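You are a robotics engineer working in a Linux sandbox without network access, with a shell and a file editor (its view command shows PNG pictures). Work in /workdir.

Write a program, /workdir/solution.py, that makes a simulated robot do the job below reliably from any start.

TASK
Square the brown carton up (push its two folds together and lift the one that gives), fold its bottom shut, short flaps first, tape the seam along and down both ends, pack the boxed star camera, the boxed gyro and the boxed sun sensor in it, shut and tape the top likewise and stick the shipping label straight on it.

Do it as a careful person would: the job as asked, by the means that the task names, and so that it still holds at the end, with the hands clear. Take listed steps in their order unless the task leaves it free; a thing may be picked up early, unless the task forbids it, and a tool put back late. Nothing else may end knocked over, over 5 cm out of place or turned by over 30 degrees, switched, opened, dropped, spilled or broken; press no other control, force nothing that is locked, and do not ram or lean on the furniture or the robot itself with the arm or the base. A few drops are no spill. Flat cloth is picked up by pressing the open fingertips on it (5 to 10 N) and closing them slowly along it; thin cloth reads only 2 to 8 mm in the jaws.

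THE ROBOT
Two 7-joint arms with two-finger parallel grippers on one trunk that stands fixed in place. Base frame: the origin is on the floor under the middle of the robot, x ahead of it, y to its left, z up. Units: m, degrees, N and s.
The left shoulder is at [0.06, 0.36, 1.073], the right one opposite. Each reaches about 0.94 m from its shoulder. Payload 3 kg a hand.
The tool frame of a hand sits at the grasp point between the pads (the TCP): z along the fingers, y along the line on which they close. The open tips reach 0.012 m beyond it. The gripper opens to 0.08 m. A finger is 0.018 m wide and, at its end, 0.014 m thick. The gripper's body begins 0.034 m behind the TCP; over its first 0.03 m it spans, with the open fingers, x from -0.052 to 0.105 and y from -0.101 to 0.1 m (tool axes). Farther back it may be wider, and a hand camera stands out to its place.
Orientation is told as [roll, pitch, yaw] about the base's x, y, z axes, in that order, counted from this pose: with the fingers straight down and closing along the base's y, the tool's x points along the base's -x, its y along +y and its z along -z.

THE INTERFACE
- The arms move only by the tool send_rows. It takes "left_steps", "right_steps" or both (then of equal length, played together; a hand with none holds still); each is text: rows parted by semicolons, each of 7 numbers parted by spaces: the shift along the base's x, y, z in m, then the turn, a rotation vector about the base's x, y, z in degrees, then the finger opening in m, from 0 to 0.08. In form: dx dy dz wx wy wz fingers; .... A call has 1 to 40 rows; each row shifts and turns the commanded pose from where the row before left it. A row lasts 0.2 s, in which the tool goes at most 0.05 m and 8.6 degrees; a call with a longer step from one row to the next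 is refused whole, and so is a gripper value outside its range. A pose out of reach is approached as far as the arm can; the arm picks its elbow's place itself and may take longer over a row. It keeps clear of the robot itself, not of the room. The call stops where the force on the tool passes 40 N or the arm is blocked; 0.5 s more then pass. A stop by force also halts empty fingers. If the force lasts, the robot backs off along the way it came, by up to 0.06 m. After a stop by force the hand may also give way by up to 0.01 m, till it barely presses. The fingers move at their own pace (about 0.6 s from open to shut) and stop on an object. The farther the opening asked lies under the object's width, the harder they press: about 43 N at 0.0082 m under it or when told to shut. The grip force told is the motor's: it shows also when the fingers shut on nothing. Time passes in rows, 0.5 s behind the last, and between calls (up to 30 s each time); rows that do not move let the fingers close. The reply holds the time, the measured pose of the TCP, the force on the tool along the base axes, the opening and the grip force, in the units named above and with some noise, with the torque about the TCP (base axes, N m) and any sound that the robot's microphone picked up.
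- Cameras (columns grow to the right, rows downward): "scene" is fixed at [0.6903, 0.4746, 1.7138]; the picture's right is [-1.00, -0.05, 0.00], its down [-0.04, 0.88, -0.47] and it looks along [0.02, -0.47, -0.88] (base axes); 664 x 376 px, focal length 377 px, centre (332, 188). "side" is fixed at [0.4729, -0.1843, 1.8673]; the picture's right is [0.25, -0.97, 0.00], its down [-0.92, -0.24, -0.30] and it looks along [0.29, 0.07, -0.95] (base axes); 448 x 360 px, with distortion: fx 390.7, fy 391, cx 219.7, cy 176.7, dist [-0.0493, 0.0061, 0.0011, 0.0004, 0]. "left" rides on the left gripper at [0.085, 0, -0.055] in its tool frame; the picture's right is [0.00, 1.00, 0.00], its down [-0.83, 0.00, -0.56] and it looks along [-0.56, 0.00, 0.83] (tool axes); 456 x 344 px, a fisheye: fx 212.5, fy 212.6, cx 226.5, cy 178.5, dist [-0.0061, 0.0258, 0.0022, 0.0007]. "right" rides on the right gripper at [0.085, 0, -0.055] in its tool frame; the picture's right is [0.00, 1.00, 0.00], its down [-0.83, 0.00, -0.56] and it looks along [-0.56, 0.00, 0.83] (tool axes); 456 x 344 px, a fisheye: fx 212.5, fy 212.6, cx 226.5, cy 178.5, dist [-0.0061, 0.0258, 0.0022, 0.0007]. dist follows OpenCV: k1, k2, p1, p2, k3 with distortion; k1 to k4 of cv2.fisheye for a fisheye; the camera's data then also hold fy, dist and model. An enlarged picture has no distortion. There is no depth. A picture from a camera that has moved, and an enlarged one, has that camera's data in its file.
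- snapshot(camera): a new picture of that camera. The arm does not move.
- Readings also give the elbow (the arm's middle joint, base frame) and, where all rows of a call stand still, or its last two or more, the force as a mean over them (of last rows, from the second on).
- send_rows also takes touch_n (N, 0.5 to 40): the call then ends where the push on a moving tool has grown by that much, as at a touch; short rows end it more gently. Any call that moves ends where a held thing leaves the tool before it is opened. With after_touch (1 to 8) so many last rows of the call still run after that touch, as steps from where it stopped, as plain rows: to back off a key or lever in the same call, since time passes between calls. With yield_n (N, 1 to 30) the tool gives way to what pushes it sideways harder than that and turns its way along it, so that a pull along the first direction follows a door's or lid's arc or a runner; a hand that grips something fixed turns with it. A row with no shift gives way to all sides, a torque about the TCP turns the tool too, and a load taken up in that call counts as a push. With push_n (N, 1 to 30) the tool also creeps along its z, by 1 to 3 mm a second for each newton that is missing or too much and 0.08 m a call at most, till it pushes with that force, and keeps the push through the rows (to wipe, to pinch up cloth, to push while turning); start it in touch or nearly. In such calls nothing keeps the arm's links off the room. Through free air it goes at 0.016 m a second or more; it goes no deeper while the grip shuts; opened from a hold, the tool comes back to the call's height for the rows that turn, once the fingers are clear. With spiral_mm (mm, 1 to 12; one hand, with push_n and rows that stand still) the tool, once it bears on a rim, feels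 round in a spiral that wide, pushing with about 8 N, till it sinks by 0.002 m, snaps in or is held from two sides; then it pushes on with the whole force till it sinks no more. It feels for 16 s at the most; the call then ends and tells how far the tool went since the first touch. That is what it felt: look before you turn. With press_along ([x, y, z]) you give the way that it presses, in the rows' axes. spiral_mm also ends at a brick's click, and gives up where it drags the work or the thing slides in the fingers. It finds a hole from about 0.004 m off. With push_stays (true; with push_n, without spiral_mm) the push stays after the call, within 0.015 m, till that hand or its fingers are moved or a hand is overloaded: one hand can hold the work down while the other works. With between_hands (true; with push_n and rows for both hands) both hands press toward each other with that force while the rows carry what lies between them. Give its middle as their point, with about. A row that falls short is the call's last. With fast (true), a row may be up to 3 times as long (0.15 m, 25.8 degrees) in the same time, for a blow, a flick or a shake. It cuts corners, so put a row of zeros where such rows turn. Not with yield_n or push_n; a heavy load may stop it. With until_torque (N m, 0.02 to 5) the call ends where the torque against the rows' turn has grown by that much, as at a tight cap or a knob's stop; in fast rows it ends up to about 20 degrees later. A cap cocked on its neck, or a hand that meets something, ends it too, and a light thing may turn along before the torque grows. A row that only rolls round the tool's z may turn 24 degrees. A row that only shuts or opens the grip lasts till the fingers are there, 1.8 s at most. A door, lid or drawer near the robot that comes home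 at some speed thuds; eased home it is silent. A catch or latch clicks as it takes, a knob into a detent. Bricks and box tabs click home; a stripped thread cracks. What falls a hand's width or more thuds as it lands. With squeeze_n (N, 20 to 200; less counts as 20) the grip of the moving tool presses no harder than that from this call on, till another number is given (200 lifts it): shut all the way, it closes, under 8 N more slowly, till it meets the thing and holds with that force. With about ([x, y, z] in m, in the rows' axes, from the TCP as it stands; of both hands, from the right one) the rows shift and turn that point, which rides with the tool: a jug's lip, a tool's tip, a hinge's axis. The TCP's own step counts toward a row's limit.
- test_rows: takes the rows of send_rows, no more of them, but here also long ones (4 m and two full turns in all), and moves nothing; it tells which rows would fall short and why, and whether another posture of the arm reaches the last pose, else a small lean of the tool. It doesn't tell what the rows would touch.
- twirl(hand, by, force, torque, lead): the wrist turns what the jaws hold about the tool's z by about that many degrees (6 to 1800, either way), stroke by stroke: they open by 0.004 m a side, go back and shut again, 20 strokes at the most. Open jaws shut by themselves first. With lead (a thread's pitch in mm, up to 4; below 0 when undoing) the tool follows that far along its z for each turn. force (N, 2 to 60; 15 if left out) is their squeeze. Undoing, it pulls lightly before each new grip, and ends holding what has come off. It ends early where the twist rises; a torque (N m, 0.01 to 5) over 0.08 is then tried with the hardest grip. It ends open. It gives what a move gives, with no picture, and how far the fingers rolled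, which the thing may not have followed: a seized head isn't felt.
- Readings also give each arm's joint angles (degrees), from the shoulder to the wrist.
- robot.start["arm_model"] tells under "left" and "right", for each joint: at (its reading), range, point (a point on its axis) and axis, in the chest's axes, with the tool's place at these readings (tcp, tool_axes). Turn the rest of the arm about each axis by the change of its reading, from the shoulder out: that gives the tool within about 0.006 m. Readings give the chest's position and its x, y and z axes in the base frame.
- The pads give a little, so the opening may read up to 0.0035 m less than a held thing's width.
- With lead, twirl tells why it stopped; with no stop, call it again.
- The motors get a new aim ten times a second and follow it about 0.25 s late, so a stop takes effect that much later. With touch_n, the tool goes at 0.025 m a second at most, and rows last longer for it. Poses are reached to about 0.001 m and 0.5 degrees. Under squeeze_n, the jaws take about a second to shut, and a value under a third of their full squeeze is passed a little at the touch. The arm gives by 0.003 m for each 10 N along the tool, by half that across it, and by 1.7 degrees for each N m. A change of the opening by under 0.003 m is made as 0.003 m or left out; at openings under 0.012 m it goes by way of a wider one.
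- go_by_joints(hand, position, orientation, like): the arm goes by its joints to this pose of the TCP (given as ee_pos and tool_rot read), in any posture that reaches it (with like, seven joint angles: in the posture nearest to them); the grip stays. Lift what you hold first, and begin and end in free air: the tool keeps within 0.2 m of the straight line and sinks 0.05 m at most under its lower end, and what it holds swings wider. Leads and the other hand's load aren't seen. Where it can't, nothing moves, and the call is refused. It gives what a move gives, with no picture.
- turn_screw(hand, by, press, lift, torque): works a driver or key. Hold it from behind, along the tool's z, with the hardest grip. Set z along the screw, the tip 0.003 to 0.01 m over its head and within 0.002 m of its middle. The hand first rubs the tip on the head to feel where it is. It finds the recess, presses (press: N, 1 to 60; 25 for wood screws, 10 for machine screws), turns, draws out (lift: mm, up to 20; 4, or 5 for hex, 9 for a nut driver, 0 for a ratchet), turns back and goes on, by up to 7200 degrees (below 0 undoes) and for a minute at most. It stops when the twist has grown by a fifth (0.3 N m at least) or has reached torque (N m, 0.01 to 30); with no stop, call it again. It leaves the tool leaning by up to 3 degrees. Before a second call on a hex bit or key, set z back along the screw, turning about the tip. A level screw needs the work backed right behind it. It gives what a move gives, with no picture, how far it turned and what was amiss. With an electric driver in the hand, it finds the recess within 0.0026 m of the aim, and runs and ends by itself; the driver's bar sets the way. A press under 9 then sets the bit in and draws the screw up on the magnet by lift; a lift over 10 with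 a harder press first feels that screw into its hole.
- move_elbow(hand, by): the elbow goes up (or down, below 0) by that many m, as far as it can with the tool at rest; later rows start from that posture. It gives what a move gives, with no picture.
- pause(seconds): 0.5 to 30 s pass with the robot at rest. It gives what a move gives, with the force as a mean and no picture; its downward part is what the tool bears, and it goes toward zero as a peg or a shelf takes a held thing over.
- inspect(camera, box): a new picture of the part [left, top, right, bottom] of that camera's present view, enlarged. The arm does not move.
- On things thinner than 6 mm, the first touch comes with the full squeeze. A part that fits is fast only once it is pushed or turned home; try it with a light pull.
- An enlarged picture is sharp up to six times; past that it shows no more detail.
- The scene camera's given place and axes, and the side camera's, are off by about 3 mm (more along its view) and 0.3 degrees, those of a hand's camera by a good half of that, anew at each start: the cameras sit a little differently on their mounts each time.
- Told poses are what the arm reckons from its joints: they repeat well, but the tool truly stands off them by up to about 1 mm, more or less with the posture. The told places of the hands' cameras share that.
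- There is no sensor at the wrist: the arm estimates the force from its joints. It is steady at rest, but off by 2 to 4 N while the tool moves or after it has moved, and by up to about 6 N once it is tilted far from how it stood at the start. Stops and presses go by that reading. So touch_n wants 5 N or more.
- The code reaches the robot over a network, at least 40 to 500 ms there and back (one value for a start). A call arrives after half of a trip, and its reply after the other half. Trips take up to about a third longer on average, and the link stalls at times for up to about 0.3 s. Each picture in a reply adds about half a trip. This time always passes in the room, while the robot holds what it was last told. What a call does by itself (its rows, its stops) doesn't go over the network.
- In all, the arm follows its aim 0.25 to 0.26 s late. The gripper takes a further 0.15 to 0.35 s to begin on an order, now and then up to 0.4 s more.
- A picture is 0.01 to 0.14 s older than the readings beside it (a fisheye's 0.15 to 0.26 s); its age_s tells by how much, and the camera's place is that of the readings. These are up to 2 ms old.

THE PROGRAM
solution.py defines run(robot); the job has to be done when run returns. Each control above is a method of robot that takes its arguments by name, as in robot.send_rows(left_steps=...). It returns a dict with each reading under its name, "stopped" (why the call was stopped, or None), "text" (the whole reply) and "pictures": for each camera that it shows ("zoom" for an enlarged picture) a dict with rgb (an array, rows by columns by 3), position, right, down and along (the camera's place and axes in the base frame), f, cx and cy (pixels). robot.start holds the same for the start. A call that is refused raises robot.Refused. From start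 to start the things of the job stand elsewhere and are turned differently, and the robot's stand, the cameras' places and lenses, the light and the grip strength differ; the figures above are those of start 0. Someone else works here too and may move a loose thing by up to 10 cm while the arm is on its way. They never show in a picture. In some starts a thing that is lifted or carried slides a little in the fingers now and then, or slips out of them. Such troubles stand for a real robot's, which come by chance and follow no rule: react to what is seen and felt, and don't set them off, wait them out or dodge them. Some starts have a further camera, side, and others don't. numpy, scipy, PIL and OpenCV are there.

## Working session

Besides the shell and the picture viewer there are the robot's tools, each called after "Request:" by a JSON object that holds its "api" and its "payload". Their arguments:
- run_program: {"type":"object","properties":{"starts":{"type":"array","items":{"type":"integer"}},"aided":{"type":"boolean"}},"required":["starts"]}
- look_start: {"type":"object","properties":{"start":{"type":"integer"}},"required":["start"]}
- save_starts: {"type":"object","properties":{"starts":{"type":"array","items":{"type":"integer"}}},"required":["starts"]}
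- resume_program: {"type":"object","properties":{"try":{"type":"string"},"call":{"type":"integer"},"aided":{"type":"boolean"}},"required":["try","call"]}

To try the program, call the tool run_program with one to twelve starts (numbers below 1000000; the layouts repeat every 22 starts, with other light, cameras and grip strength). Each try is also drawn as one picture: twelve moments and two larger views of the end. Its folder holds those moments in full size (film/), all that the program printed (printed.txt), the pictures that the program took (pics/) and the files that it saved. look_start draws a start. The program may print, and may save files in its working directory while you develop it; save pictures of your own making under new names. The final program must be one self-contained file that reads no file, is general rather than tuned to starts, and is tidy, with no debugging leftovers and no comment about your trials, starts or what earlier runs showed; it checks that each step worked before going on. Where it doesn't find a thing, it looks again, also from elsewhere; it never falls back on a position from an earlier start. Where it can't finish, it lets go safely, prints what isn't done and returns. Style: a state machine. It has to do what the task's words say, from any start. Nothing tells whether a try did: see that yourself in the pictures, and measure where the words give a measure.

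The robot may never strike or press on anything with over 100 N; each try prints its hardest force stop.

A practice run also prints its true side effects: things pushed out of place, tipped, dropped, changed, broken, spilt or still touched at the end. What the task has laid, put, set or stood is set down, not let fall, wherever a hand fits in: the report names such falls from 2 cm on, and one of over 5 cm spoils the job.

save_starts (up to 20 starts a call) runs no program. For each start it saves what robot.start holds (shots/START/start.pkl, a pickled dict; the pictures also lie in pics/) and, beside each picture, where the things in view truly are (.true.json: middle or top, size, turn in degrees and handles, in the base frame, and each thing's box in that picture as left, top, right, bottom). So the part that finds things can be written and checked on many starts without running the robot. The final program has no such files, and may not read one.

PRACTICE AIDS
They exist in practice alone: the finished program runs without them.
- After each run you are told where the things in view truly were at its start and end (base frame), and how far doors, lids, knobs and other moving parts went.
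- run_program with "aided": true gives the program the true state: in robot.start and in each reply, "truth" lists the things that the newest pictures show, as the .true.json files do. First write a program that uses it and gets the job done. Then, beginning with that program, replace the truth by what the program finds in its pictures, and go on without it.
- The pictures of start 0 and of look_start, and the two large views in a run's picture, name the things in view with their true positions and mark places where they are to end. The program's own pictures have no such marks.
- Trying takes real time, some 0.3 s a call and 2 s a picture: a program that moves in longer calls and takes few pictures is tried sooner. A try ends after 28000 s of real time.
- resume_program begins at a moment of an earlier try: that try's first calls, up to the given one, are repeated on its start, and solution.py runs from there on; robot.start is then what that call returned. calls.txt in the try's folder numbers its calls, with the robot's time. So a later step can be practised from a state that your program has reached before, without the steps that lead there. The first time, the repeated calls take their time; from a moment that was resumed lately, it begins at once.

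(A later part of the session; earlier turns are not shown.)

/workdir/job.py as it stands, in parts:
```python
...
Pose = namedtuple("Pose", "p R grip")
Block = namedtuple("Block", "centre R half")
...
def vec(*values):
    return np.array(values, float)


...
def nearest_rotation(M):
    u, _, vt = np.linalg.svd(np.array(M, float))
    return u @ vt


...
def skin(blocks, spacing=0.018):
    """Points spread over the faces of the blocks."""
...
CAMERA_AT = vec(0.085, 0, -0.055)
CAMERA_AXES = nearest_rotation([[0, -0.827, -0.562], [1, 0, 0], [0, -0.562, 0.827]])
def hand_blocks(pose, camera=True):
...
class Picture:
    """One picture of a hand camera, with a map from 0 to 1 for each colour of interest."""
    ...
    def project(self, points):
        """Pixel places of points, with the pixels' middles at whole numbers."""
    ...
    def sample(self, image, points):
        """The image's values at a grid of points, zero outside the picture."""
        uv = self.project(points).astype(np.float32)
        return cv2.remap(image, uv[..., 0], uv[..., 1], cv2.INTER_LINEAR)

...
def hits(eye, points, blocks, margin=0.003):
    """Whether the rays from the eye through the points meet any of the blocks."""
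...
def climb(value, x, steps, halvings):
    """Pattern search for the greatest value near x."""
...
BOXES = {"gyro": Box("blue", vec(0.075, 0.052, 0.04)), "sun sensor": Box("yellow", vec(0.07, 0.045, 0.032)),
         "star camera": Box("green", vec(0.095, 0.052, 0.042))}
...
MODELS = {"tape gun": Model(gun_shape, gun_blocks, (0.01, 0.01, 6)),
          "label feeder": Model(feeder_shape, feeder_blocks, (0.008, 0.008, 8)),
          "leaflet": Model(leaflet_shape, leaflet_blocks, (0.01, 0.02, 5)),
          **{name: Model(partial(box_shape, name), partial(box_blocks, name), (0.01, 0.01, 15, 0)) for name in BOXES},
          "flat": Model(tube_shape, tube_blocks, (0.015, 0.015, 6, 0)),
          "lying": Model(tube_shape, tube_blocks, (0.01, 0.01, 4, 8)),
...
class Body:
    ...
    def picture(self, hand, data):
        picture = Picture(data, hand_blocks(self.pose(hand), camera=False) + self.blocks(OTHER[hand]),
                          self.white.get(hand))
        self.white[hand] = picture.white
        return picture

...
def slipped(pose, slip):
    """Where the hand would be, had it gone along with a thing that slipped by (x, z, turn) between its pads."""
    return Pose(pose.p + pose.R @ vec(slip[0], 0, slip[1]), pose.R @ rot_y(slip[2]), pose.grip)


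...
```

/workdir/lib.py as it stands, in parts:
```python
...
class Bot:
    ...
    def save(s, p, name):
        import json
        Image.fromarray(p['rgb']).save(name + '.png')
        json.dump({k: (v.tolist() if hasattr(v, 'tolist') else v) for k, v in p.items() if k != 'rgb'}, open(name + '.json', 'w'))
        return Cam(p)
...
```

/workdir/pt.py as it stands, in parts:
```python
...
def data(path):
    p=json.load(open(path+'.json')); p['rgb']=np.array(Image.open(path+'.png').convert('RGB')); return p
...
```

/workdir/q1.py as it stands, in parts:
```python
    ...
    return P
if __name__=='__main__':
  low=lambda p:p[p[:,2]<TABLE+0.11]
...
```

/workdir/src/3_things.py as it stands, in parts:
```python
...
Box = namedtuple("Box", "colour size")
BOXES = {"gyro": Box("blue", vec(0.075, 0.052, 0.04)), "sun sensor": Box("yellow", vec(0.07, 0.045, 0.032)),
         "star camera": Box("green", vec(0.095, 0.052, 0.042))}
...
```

View /workdir/v/a.png

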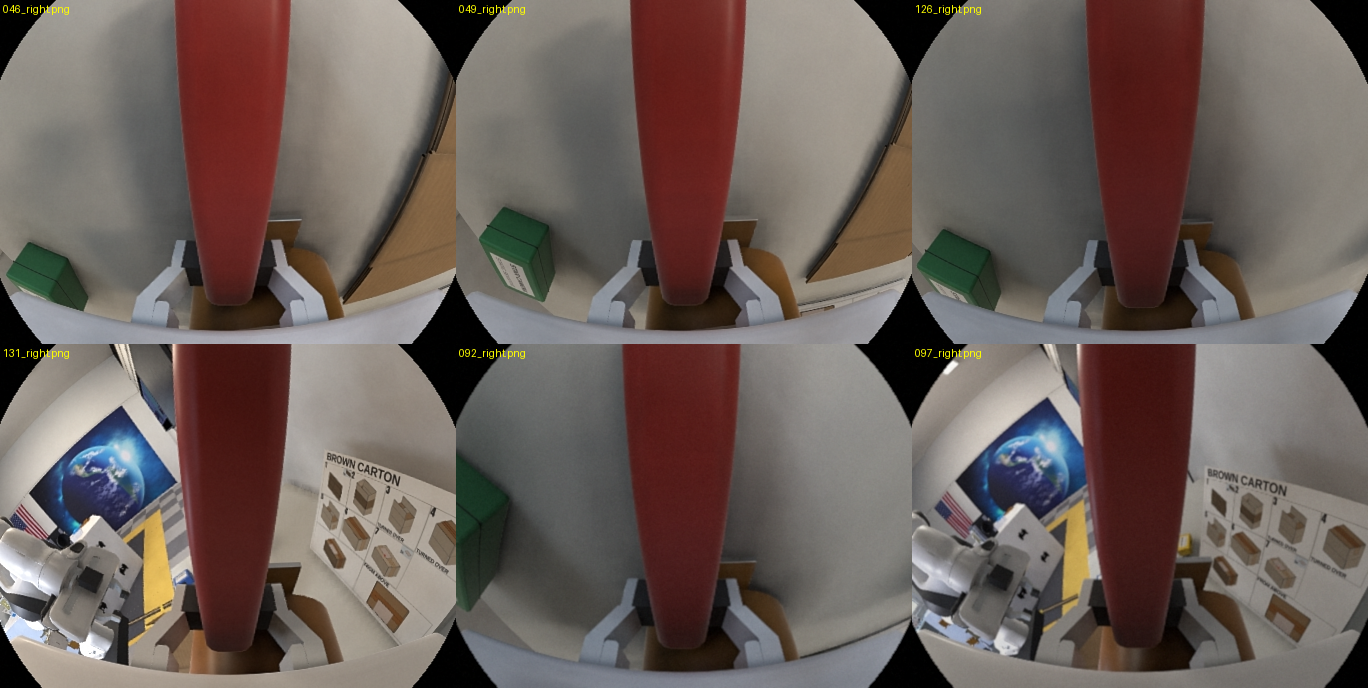

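```bash
cd /workdir && for s in 0 1; do cut -c1-260 runs/045_start$s/log.txt | grep -v "snap " | sed -n '/STATE fold_short/,/STATE tape/p' | grep -v "travel:" | sed 's/q\[[^]]*\]//g; s/truth: brown carton//' | cut -c1-190; done
```

```text
STATE fold_short_flaps call 69 t=120 wall=178
 [71 127s] fold_short_flaps:1420 send | L [0.6607 0.1554 0.9356] F[-1 7 3] g0.0794  | R [ 0.6632 -0.1055 0.9358] F[ 0 -5 0] g0.0794 
  [0.585, 0.024, 0.866] y-90.0 t90 rb=44.1 lb=41.8 lw=89.7 bb=0.0 fb=0.0 rt=-0.0 lt=0.0 bt=-0.1
 [72 133s] fold_short_flaps:1421 send | L [0.6611 0.159 0.8891] F[-2 -4 2] g0.08  | R [ 0.662 -0.1088 0.8889] F[ 0 2 -2] g0.08 
  [0.585, 0.024, 0.866] y-90.0 t90 lw=89.8 rb=153.6 lb=158.7 rt=-0.0 lt=0.0 bb=0.0 fb=0.0 bt=0.1
 [73 136s] fold_short_flaps:1422 send | L [0.6612 0.1441 0.9257] F[1 0 0] g0.08  | R [ 0.6621 -0.0939 0.9259] F[-1 2 -2] g0.08 
  [0.585, 0.024, 0.866] y-90.0 t90 rb=90.0 lb=93.1 lw=89.2 bb=0.0 fb=0.0 lt=0.0 rt=-0.0 bt=0.1
 [74 137s] fold_short_flaps:1423 send | L [0.6611 0.244 1.0259] F[0 1 4] g0.08  | R [ 0.6618 -0.1936 1.0247] F[ 2 1 -3] g0.08 
  [0.585, 0.024, 0.866] y-90.0 t90 rb=90.0 lb=93.1 lw=89.2 bb=0.0 fb=0.0 rt=-0.0 lt=0.0 bt=0.1
    find bottom: [ 0.6638  0.0234  0.25    0.5312 90.     90.      5.8125 -2.0625] fits [(0.95, 0.81)]  [0.585, 0.024, 0.866] y-90.0 t90 brown carton inside [0.662, 0.024, 0.911] y-90.0 tNon
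STATE turn_for_taping call 77 t=140 wall=207
 [80 148s] drag:1437 send | R [0.5842 0.0252 0.9825] F[-1 0 0] g0.08 
  [0.585, 0.024, 0.866] y-90.0 t90 fb=0.0 lb=93.1 rb=90.0 bb=0.0 lw=89.2 ft=1.2 lt=0.0 rt=-0.0
 [81 150s] drag:1438 send | R [0.5841 0.0253 0.9815] F[ 0 -1 1] g0.003 
  [0.586, 0.024, 0.866] y-90.0 t90 fb=-1.8 lb=93.1 rb=89.9 bb=0.0 lw=87.4 ft=1.1 lt=0.0 rt=-0.0
 [82 154s] drag:1439 send | R [ 0.6176 -0.1033 0.9815] F[ 0 -1 0] g0.003 
  [0.619, -0.102, 0.866] y-18.0 t90 fb=-1.6 lb=93.1 rb=89.9 bb=0.0 lw=87.4 ft=0.7 lt=0.0 rt=-0.0
 [83 156s] drag:1440 send | R [ 0.6176 -0.1036 0.9815] F[ 1 0 -1] g0.08 
  [0.619, -0.102, 0.866] y-18.0 t90 fb=-1.5 lb=93.1 rb=89.9 bb=0.0 lw=87.4 ft=0.7 lt=0.0 rt=-0.0
 [84 157s] drag:1441 send | R [ 0.6173 -0.1053 1.0416] F[1 0 0] g0.08 
  [0.619, -0.102, 0.866] y-18.0 t90 fb=-1.5 lb=93.1 rb=89.9 bb=0.0 lw=87.4 ft=0.7 lt=0.0 rt=-0.0
    find bottom: [ 0.646  -0.026  71.     -0.4688 90.     90.      1.6875 -2.0625] fits [(0.96, 0.81)]  [0.619, -0.102, 0.866] y-18.0 t90 brown carton inside [0.643, -0.029, 0.911] y-18.0 tN
STATE fold_long_flaps call 87 t=161 wall=238
 [89 166s] fold_long_flaps:1455 send | L [0.6818 0.0774 0.986 ] F[0 1 3] g0.08  | R [ 0.6097 -0.1278 0.9862] F[-1 1 -1] g0.08 
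  [0.619, -0.102, 0.866] y-18.0 t90 fb=-1.5 bb=0.0 lb=93.1 rb=89.9 lw=87.4 ft=0.7 bt=0.1 lt=0.0
 [90 175s] fold_long_flaps:1458 send | L [0.6583 0.0063 0.9338] F[ 1 5 10] g0.08  | R [ 0.6353 -0.0564 0.9335] F[-1 -2 8] g0.08 
  [0.62, -0.097, 0.866] y-19.0 t90 fb=90.4 bb=90.3 lb=93.0 rb=90.5 lw=87.4 ft=0.7 bt=0.4 lt=0.0
 [91 176s] fold_long_flaps:1458 send | L [0.6583 0.0063 0.9338] F[ 1 5 10] g0.08  | R [ 0.6353 -0.0564 0.9335] F[-1 -2 8] g0.08 
  [0.62, -0.097, 0.866] y-19.0 t90 fb=90.4 bb=90.3 lb=93.0 rb=90.5 lw=87.4 ft=0.7 bt=0.4 lt=0.0
 [92 178s] fold_long_flaps:1459 send | L [0.6666 0.0343 0.9724] F[0 0 1] g0.08  | R [ 0.6249 -0.0839 0.9722] F[ 0 0 -1] g0.08 
  [0.619, -0.097, 0.866] y-19.0 t90 fb=52.2 bb=52.1 lb=93.0 rb=90.2 lw=87.4 ft=0.7 bt=0.4 lt=0.0
    find bottom: [ 0.6449 -0.02   68.      1.0625 81.9375 81.9375 52.75   60.8125] fits [(0.97, 0.9)]  [0.619, -0.097, 0.866] y-19.0 t90 brown carton inside [0.644, -0.024, 0.911] y-19.0 tNo
STATE tape call 95 t=180 wall=270
STATE fold_short_flaps call 41 t=75 wall=123
 [43 81s] fold_short_flaps:1420 send | L [0.663 0.1526 0.9367] F[-1 7 -2] g0.0789  | R [ 0.6681 -0.11 0.9366] F[ 3 -8 0] g0.0792 
  [0.585, 0.022, 0.866] y-90.0 t90 lb=42.0 rb=40.3 lw=89.8 bb=0.0 fb=0.2 rt=-0.0 lt=0.0 bt=-0.1
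 [44 88s] fold_short_flaps:1421 send | L [0.6621 0.1562 0.8902] F[ 2 -5 0] g0.0801  | R [ 0.6675 -0.1137 0.8905] F[2 2 1] g0.0801 
  [0.585, 0.022, 0.866] y-89.0 t90 lw=89.5 lb=153.5 rb=158.4 rt=-0.0 lt=0.0 bb=0.0 fb=0.2 bt=-0.1
 [45 90s] fold_short_flaps:1422 send | L [0.6627 0.1406 0.9266] F[ 1 0 -2] g0.0795  | R [ 0.6672 -0.0983 0.9261] F[3 0 1] g0.0798 
  [0.585, 0.023, 0.866] y-89.0 t90 lb=89.7 rb=92.7 lw=89.1 bb=0.0 fb=0.2 rt=-0.0 lt=0.0 bt=0.1
 [46 91s] fold_short_flaps:1423 send | L [0.662 0.2395 1.0254] F[ 2 -1 0] g0.0795  | R [ 0.6674 -0.1984 1.026 ] F[ 1 -3 -2] g0.0798 
  [0.585, 0.023, 0.866] y-89.0 t90 lb=89.7 rb=92.7 lw=89.1 bb=0.0 fb=0.2 lt=0.0 rt=-0.0
    find bottom: [ 0.665   0.023   1.125  -0.8125 90.     90.      1.3125 -1.5   ] fits [(0.98, 0.81)]  [0.585, 0.023, 0.866] y-89.0 t90 brown carton inside [0.662, 0.024, 0.911] y-89.0 tNon
STATE turn_for_taping call 49 t=94 wall=149
 [52 101s] drag:1437 send | R [0.5878 0.0226 0.9829] F[ 2 -2 0] g0.0798 
  [0.585, 0.023, 0.866] y-89.0 t90 fb=0.2 lb=89.7 rb=92.7 bb=0.0 lw=89.1 ft=0.8 lt=0.0 rt=-0.0
 [53 103s] drag:1438 send | R [0.5881 0.0222 0.9825] F[ 2 -2 0] g0.003 
  [0.589, 0.023, 0.867] y-89.0 t90 fb=-1.2 lb=89.6 rb=92.7 bb=0.0 lw=87.4 ft=0.7 lt=0.0 rt=-0.0
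 [54 107s] drag:1439 send | R [ 0.6202 -0.0742 0.9826] F[ 3 0 -1] g0.003 
  [0.62, -0.073, 0.867] y-18.0 t90 fb=-1.1 lb=89.6 rb=92.7 bb=0.0 lw=87.4 ft=0.7 lt=0.0 rt=-0.0
 [55 110s] drag:1440 send | R [ 0.6197 -0.0741 0.9828] F[ 3 0 -1] g0.0801 
  [0.619, -0.072, 0.866] y-18.0 t90 fb=-1.2 lb=89.6 rb=92.7 bb=0.0 lw=87.4 ft=0.7 lt=0.0 rt=-0.0
 [56 111s] drag:1441 send | R [ 0.6192 -0.0751 1.0424] F[ 2 -2 -2] g0.0801 
  [0.619, -0.072, 0.866] y-18.0 t90 fb=-1.2 lb=89.6 rb=92.7 bb=0.0 lw=87.4 ft=0.7 lt=0.0 rt=-0.0
    find bottom: [ 0.649   0.0024 72.25   -2.625  90.     90.     -0.1875 -2.625 ] fits [(0.98, 0.85)]  [0.619, -0.072, 0.866] y-18.0 t90 brown carton inside [0.643, 0.001, 0.911] y-18.0 tNo
STATE fold_long_flaps call 59 t=114 wall=179
 [61 118s] fold_long_flaps:1455 send | L [0.6825 0.1086 0.9858] F[ 1 -1 0] g0.0795  | R [ 0.6166 -0.1022 0.9876] F[ 3 -2 0] g0.0801 
  [0.619, -0.072, 0.866] y-18.0 t90 fb=-1.2 bb=0.0 rb=92.7 lb=89.6 lw=87.4 ft=0.7 bt=0.4 lt=0.0
 [62 127s] fold_long_flaps:1458 send | L [0.6606 0.0353 0.9335] F[2 3 7] g0.0795  | R [ 0.6409 -0.0289 0.9342] F[ 2 -6 6] g0.0801 
  [0.622, -0.067, 0.866] y-18.0 t90 bb=88.9 fb=89.4 rb=92.6 lb=89.7 lw=87.4 ft=0.8 bt=0.7 lt=0.0
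 [63 128s] fold_long_flaps:1458 send | L [0.6605 0.0353 0.9335] F[2 2 7] g0.0795  | R [ 0.6409 -0.0289 0.9342] F[ 2 -6 6] g0.0801 
  [0.622, -0.067, 0.866] y-18.0 t90 fb=89.4 bb=89.0 rb=92.6 lb=89.7 lw=87.4 ft=0.8 bt=0.7 lt=0.0
 [64 130s] fold_long_flaps:1459 send | L [0.6688 0.0638 0.9731] F[ 0 -1 -1] g0.0795  | R [ 0.6304 -0.0574 0.9731] F[ 3 -2 2] g0.0801 
  [0.622, -0.067, 0.866] y-18.0 t90 bb=51.0 fb=51.4 rb=92.6 lb=89.7 lw=87.4 ft=0.8 bt=0.6 lt=0.0
    find bottom: [ 0.6495  0.0084 72.125  -1.0625 90.     90.     52.75   61.75  ] fits [(0.99, 0.92)]  [0.622, -0.067, 0.866] y-18.0 t90 brown carton inside [0.645, 0.006, 0.911] y-18.0 tNo
STATE tape call 67 t=132 wall=206
```

```bash
cd /workdir && cat mock.py | head -120; cat pt.py | head -50; cat runs/045_start1/calls.txt | sed -n '72,78p' | cut -c1-200
```

```text
"""kinematic mock: runs the job with ideal perception, to find bugs and reach problems"""
from pt import *
from q1 import truth_places
import traceback
class Refused(Exception): pass
class Mock:
    Refused=Refused
    def __init__(s,n):
        s.start=pickle.load(open(f'shots/{n}/start.pkl','rb')); s.arm={h:Arm(s.start,h) for h in HANDS}
        s.q={h:np.array(s.start[h+'_joint angles'],float) for h in HANDS}; s.pose={h:pose_of(s.start,h) for h in HANDS}
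        s.t=0; s.calls=0; s.joint=0; s.pics=0; s.job=None; s.worst={}; s.wq={}; s.minroom={}
    def reply(s,stopped=None):
        r=dict(stopped=stopped,text='',t=s.t); s.calls+=1
        for h in HANDS:
            p=s.pose[h]; r[h+'_ee_pos']=list(p.p); r[h+'_tool_rot']=list(Rotation.from_matrix(p.R@FINGERS_DOWN).as_euler('xyz',degrees=True))
            r[h+'_grip_width']=p.grip; r[h+'_joint angles']=list(s.q[h]); r[h+'_force']=[0,15*SIDE[h],0]
        return r
    def send_rows(s,touch_n=None,**k):
        n=0
        for h in HANDS:
            if h+'_steps' not in k: continue
            rows=[list(map(float,r.split())) for r in k[h+'_steps'].split(';')]; n=len(rows); assert n<=40
            P=[]
            for r in rows:
                assert np.linalg.norm(r[:3])<=0.05 and np.linalg.norm(r[3:6])<=8.6 and 0<=r[6]<=0.08,r
                p=s.pose[h]; s.pose[h]=Pose(p.p+r[:3],Rotation.from_rotvec(r[3:6],degrees=True).as_matrix()@p.R,r[6]); P.append(s.pose[h])
                q=s.arm[h].inverse(s.pose[h],s.q[h],ease=1)
                if q is None: print('   !! short',s.job.state,h,s.pose[h].p,s.q[h].round()); q=s.arm[h].posture(s.pose[h]); q=s.q[h] if q is None else q
                s.q[h]=q; key=(s.job.state,h); st=s.arm[h].strain(q)
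                if st>s.worst.get(key,0): s.worst[key]=st; s.wq[key]=q.round().astype(int).tolist()
            j=s.job; B=j.blocks(*[n for n in j.places if not(np.linalg.norm(j.places[n][:2]-s.pose[h].p[:2])<0.06)])
            c=clearance(j.body.swept(h,P[::2]),B)
            if VERB and c<0.005 and j.state!='take_label': print('   close',j.state,h,round(c,3),P[0].p,P[-1].p,[n for n in j.places if clearance(j.body.swept(h,P[::2]),j.blocks(n))<0.005])
            s.minroom[j.state]=min(s.minroom.get(j.state,1),c)
        s.t+=n*0.2+0.9
        if touch_n:
            if s.job.state=='tape': pass
            return s.reply('the force changed by as much as was asked')
        return s.reply()
    def pause(s,seconds): s.t+=seconds; return s.reply()
    def go_by_joints(s,hand,position,orientation,like):
        p=Pose(np.array(position),Rotation.from_euler('xyz',orientation,degrees=True).as_matrix()@FINGERS_DOWN,s.pose[hand].grip)
        q=s.arm[hand].inverse(p,like,ease=0)
        if q is None: raise Refused('joints')
        if VERB: print('   joints',s.job.state,hand,s.q[hand].round(),'->',q.round())
        s.q[hand]=q; s.pose[hand]=p; s.t+=4; s.joint+=1; return s.reply()
class MJob(Job):
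    def slip(s): s.body.robot.pics+=1; return np.zeros(3)
    def search(s,*names):
        s.look_from({hand: Pose(place, FINGERS_DOWN, OPEN) for hand, place in SURVEY_PLACES[0].items()})
        s.places.update(s.P); s.carton=s.C
    def still_there(s,n,p): return True
    def fit_carton(s,p,form,x): return x
    def see_packed(s,n,p): return None
    def take(s,name,hand,way,pose,width):
        b=s.body; op=b.pose; b.pose=lambda h: op(h)._replace(grip=width); Job.take(s,name,hand,way,pose,width); del b.pose
        s.log.append(f'{name[:4]}:{hand[0]}{round(np.degrees(np.arcsin(pose.R[2,0])))}'+('L' if width>0.072 else '')+('R' if abs(way[-1].R[2,1])>0.1 else ''))
    def put_on_table(s,x,pose): s.log.append('(%.2f %.2f %d)'%tuple(x[:3])); Job.put_on_table(s,x,pose)
    def check_label(s): s.see_carton(); return 'finish'
def look(s,*h): s.robot.pics+=len(h); return []
Body.look=look
VERB=len(sys.argv)==2
LEAF={0:(1.077,-.098,-11),1:(1.03,-.025,6),2:(1.01,.065,-16),3:(1.009,.11,-5),4:(1.038,.091,-11),5:(1.026,.047,-17),6:(1.087,.038,-2),7:(1.044,.109,0),8:(1.069,-.045,1),9:(1.003,-.006,-5),10:(1.091,.058,4),11:(1.09,.04,-1),12:(1.03,.08,-2),16:(1.066,-.049,-10),18:(1.057,.053,-8),20:(1.1,.027,-8),21:(1.096,-.034,1)}
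for n in map(int,sys.argv[1:]):
    r=Mock(n); j=MJob(r); r.job=j; j.P=truth_places(n); j.C=j.P.pop('lying'); j.log=[]
    j.P['tape gun']=j.P.pop('gun'); j.P['label feeder']=j.P.pop('feeder'); j.P['leaflet']=vec(*LEAF.get(n,(1.1,0,0)))
    t0=time.time()
    while j.state!='done':
        st=j.state; t1=time.time(); j.step()
        if VERB: print(st,round(r.t),'cpu',round(time.time()-t1,1),{h[0]:(round(float(r.worst.get((st,h),0)),1),r.wq.get((st,h)) if r.worst.get((st,h),0)>4 else '') for h in HANDS},round(r.minroom.get(st,1),3))
    print(n,'last',st,'y',round(j.work_y,2),round(j.tape_y,2),round(j.pack_y,2),'t',round(r.t),'cpu',round(time.time()-t0),' '.join(j.log),{k:round(v*1000) for k,v in r.minroom.items() if v<0.008})
"""offline perception helpers"""
import json,pickle,time,sys
import job; from job import *
from PIL import Image
np.set_printoptions(precision=4,suppress=True,linewidth=200)
def data(path):
    p=json.load(open(path+'.json')); p['rgb']=np.array(Image.open(path+'.png').convert('RGB')); return p
def pose_of(L,h): return Pose(np.array(L[h+'_ee_pos']),Rotation.from_euler('xyz',L[h+'_tool_rot'],degrees=True).as_matrix()@FINGERS_DOWN,L[h+'_grip_width'])
def overlay(pic,parts,k=2,im=None,col=(255,0,255)):
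    if im is None: im=cv2.resize(pic.rgb.clip(0,255).astype(np.uint8),None,fx=k,fy=k,interpolation=cv2.INTER_CUBIC)
    for c,P in parts:
        from scipy.spatial import ConvexHull
        Q=np.vstack([P[i]*(1-t)+P[j]*t for i in range(len(P)) for j in range(i) for t in (0,.25,.5,.75,1)]) if len(P)<=8 else P
        uv=((pic.project(Q)+0.5)*k-0.5); h=cv2.convexHull(np.rint(uv*16).astype(np.int32))
        cv2.polylines(im,[h],True,col,1,cv2.LINE_AA,shift=4)
    return im
72 140.5 s send_rows
73 140.6 s snapshot
74 141.7 s send_rows
75 146.9 s send_rows
76 148.7 s go_by_joints
77 148.8 s snapshot
78 150.0 s send_rows
```

```bash
cd /workdir && cat > t20.py <<'E'
from pt import *
def hand_of(d,grip):
    A=nearest_rotation(np.column_stack([d['right'],d['down'],d['along']])); R=A@CAMERA_AXES.T
    return Pose(np.array(d['position'])-R@CAMERA_AT,R,grip)
def pic(path,grip,white=None):
    d=data(path); p=hand_of(d,grip); return Picture(d,hand_blocks(p,camera=False),white),p
class Outline:
    def __init__(self, picture, pose, colour, blocks):
        points = skin([Block(b.centre, b.R, b.half + 0.003) for b in blocks], 0.002)
        self.colour = colour
        depth = self.depths(picture, points)
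        on_edge = np.abs(depth) < 0.8
        self.points, self.depth = (points[on_edge] - pose.p) @ pose.R, depth[on_edge]
    def edges(self,picture):
        inside = (picture.maps[self.colour] > 0.5).astype(np.uint8)
        edges = cv2.distanceTransform(inside, cv2.DIST_L2, 5) - cv2.distanceTransform(1 - inside, cv2.DIST_L2, 5)
        return edges
    def depths(self, picture, points, edges=None):
        edges=self.edges(picture) if edges is None else edges
        seen = (picture.sample(picture.maps["lit"], points[None])[0] > 0.99) & ~hits(picture.eye, points, picture.hidden, 0.002)
        return np.where(seen, picture.sample(edges, points[None])[0], np.nan)
    def slip(self, picture, pose):
        edges=self.edges(picture)
        def value(slip):
            held = slipped(pose, slip)
            error = self.depths(picture, held.p + self.points @ held.R.T,edges) - self.depth
            return -np.nan_to_num(np.log1p(error ** 2), nan=1.5).mean()
        return max((climb(value, (0,0,t), (0.004, 0.004, 4), 6) for t in (0,-12,12)),key=lambda f:f[0])
def test(run,name,hand,a,bs,x,grip):
    p0=Picture(data(f'runs/{run}/pics/00{2+(hand=="right")}_{hand}'),[])
    P,pose=pic(f'runs/{run}/pics/{a:03d}_{hand}',grip,p0.white)
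    blocks=MODELS[name].blocks(vec(*x))[:1]; t=time.time()
    o=Outline(P,pose,'red' if name=='tape gun' else BOXES[name].colour,blocks)
    ims=[]
    for b in bs:
        Q,q=pic(f'runs/{run}/pics/{b:03d}_{hand}',grip,p0.white); v,s=o.slip(Q,q); print(run,name,a,b,len(o.points),round(v,2),s,round(time.time()-t,2))
        im=Q.rgb.clip(0,255).astype(np.uint8).copy(); h=slipped(q,s)
        for u in Q.project(h.p+o.points@h.R.T): cv2.circle(im,tuple(np.rint(u).astype(int)),1,(255,0,255),-1)
        ims.append(im)
    return ims
if __name__=='__main__':
    I=test('045_start0','tape gun','right',46,[49],(0.7643,-0.3491,-6.375),0.0219)
    I+=test('045_start0','tape gun','right',126,[131],(0.7645,-0.3778,0.56),0.0219)
    I+=test('045_start1','tape gun','right',92,[97,124],(0.7914,-0.3194,1.125),0.0219)
    I+=test('045_start0','gyro','left',12,[16],(0.6113,0.322,-5.625,0.74),0.0517)
    I+=test('045_start0','sun sensor','left',29,[33],(0.6014,0.2217,91.17,0.74),0.0695)
    Image.fromarray(np.vstack([np.hstack(I[:3]),np.hstack(I[3:6])])).save('v/a.png')
E
python3 t20.py
```

```text
045_start0 tape gun 46 49 49 -0.4 [0.0001 0.     0.    ] 0.08
045_start0 tape gun 126 131 64 -0.92 [ 0.0005 -0.0001 -1.    ] 0.09
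045_start1 tape gun 92 97 38 -0.43 [-0.0006  0.0008 -0.25  ] 0.08
045_start1 tape gun 92 124 38 -0.72 [-0.0019 -0.008   8.    ] 0.14
045_start0 gyro 12 16 68 -0.49 [0. 0. 0.] 0.06
045_start0 sun sensor 29 33 64 -0.94 [ 0.0006 -0.0006 -1.25  ] 0.07
```

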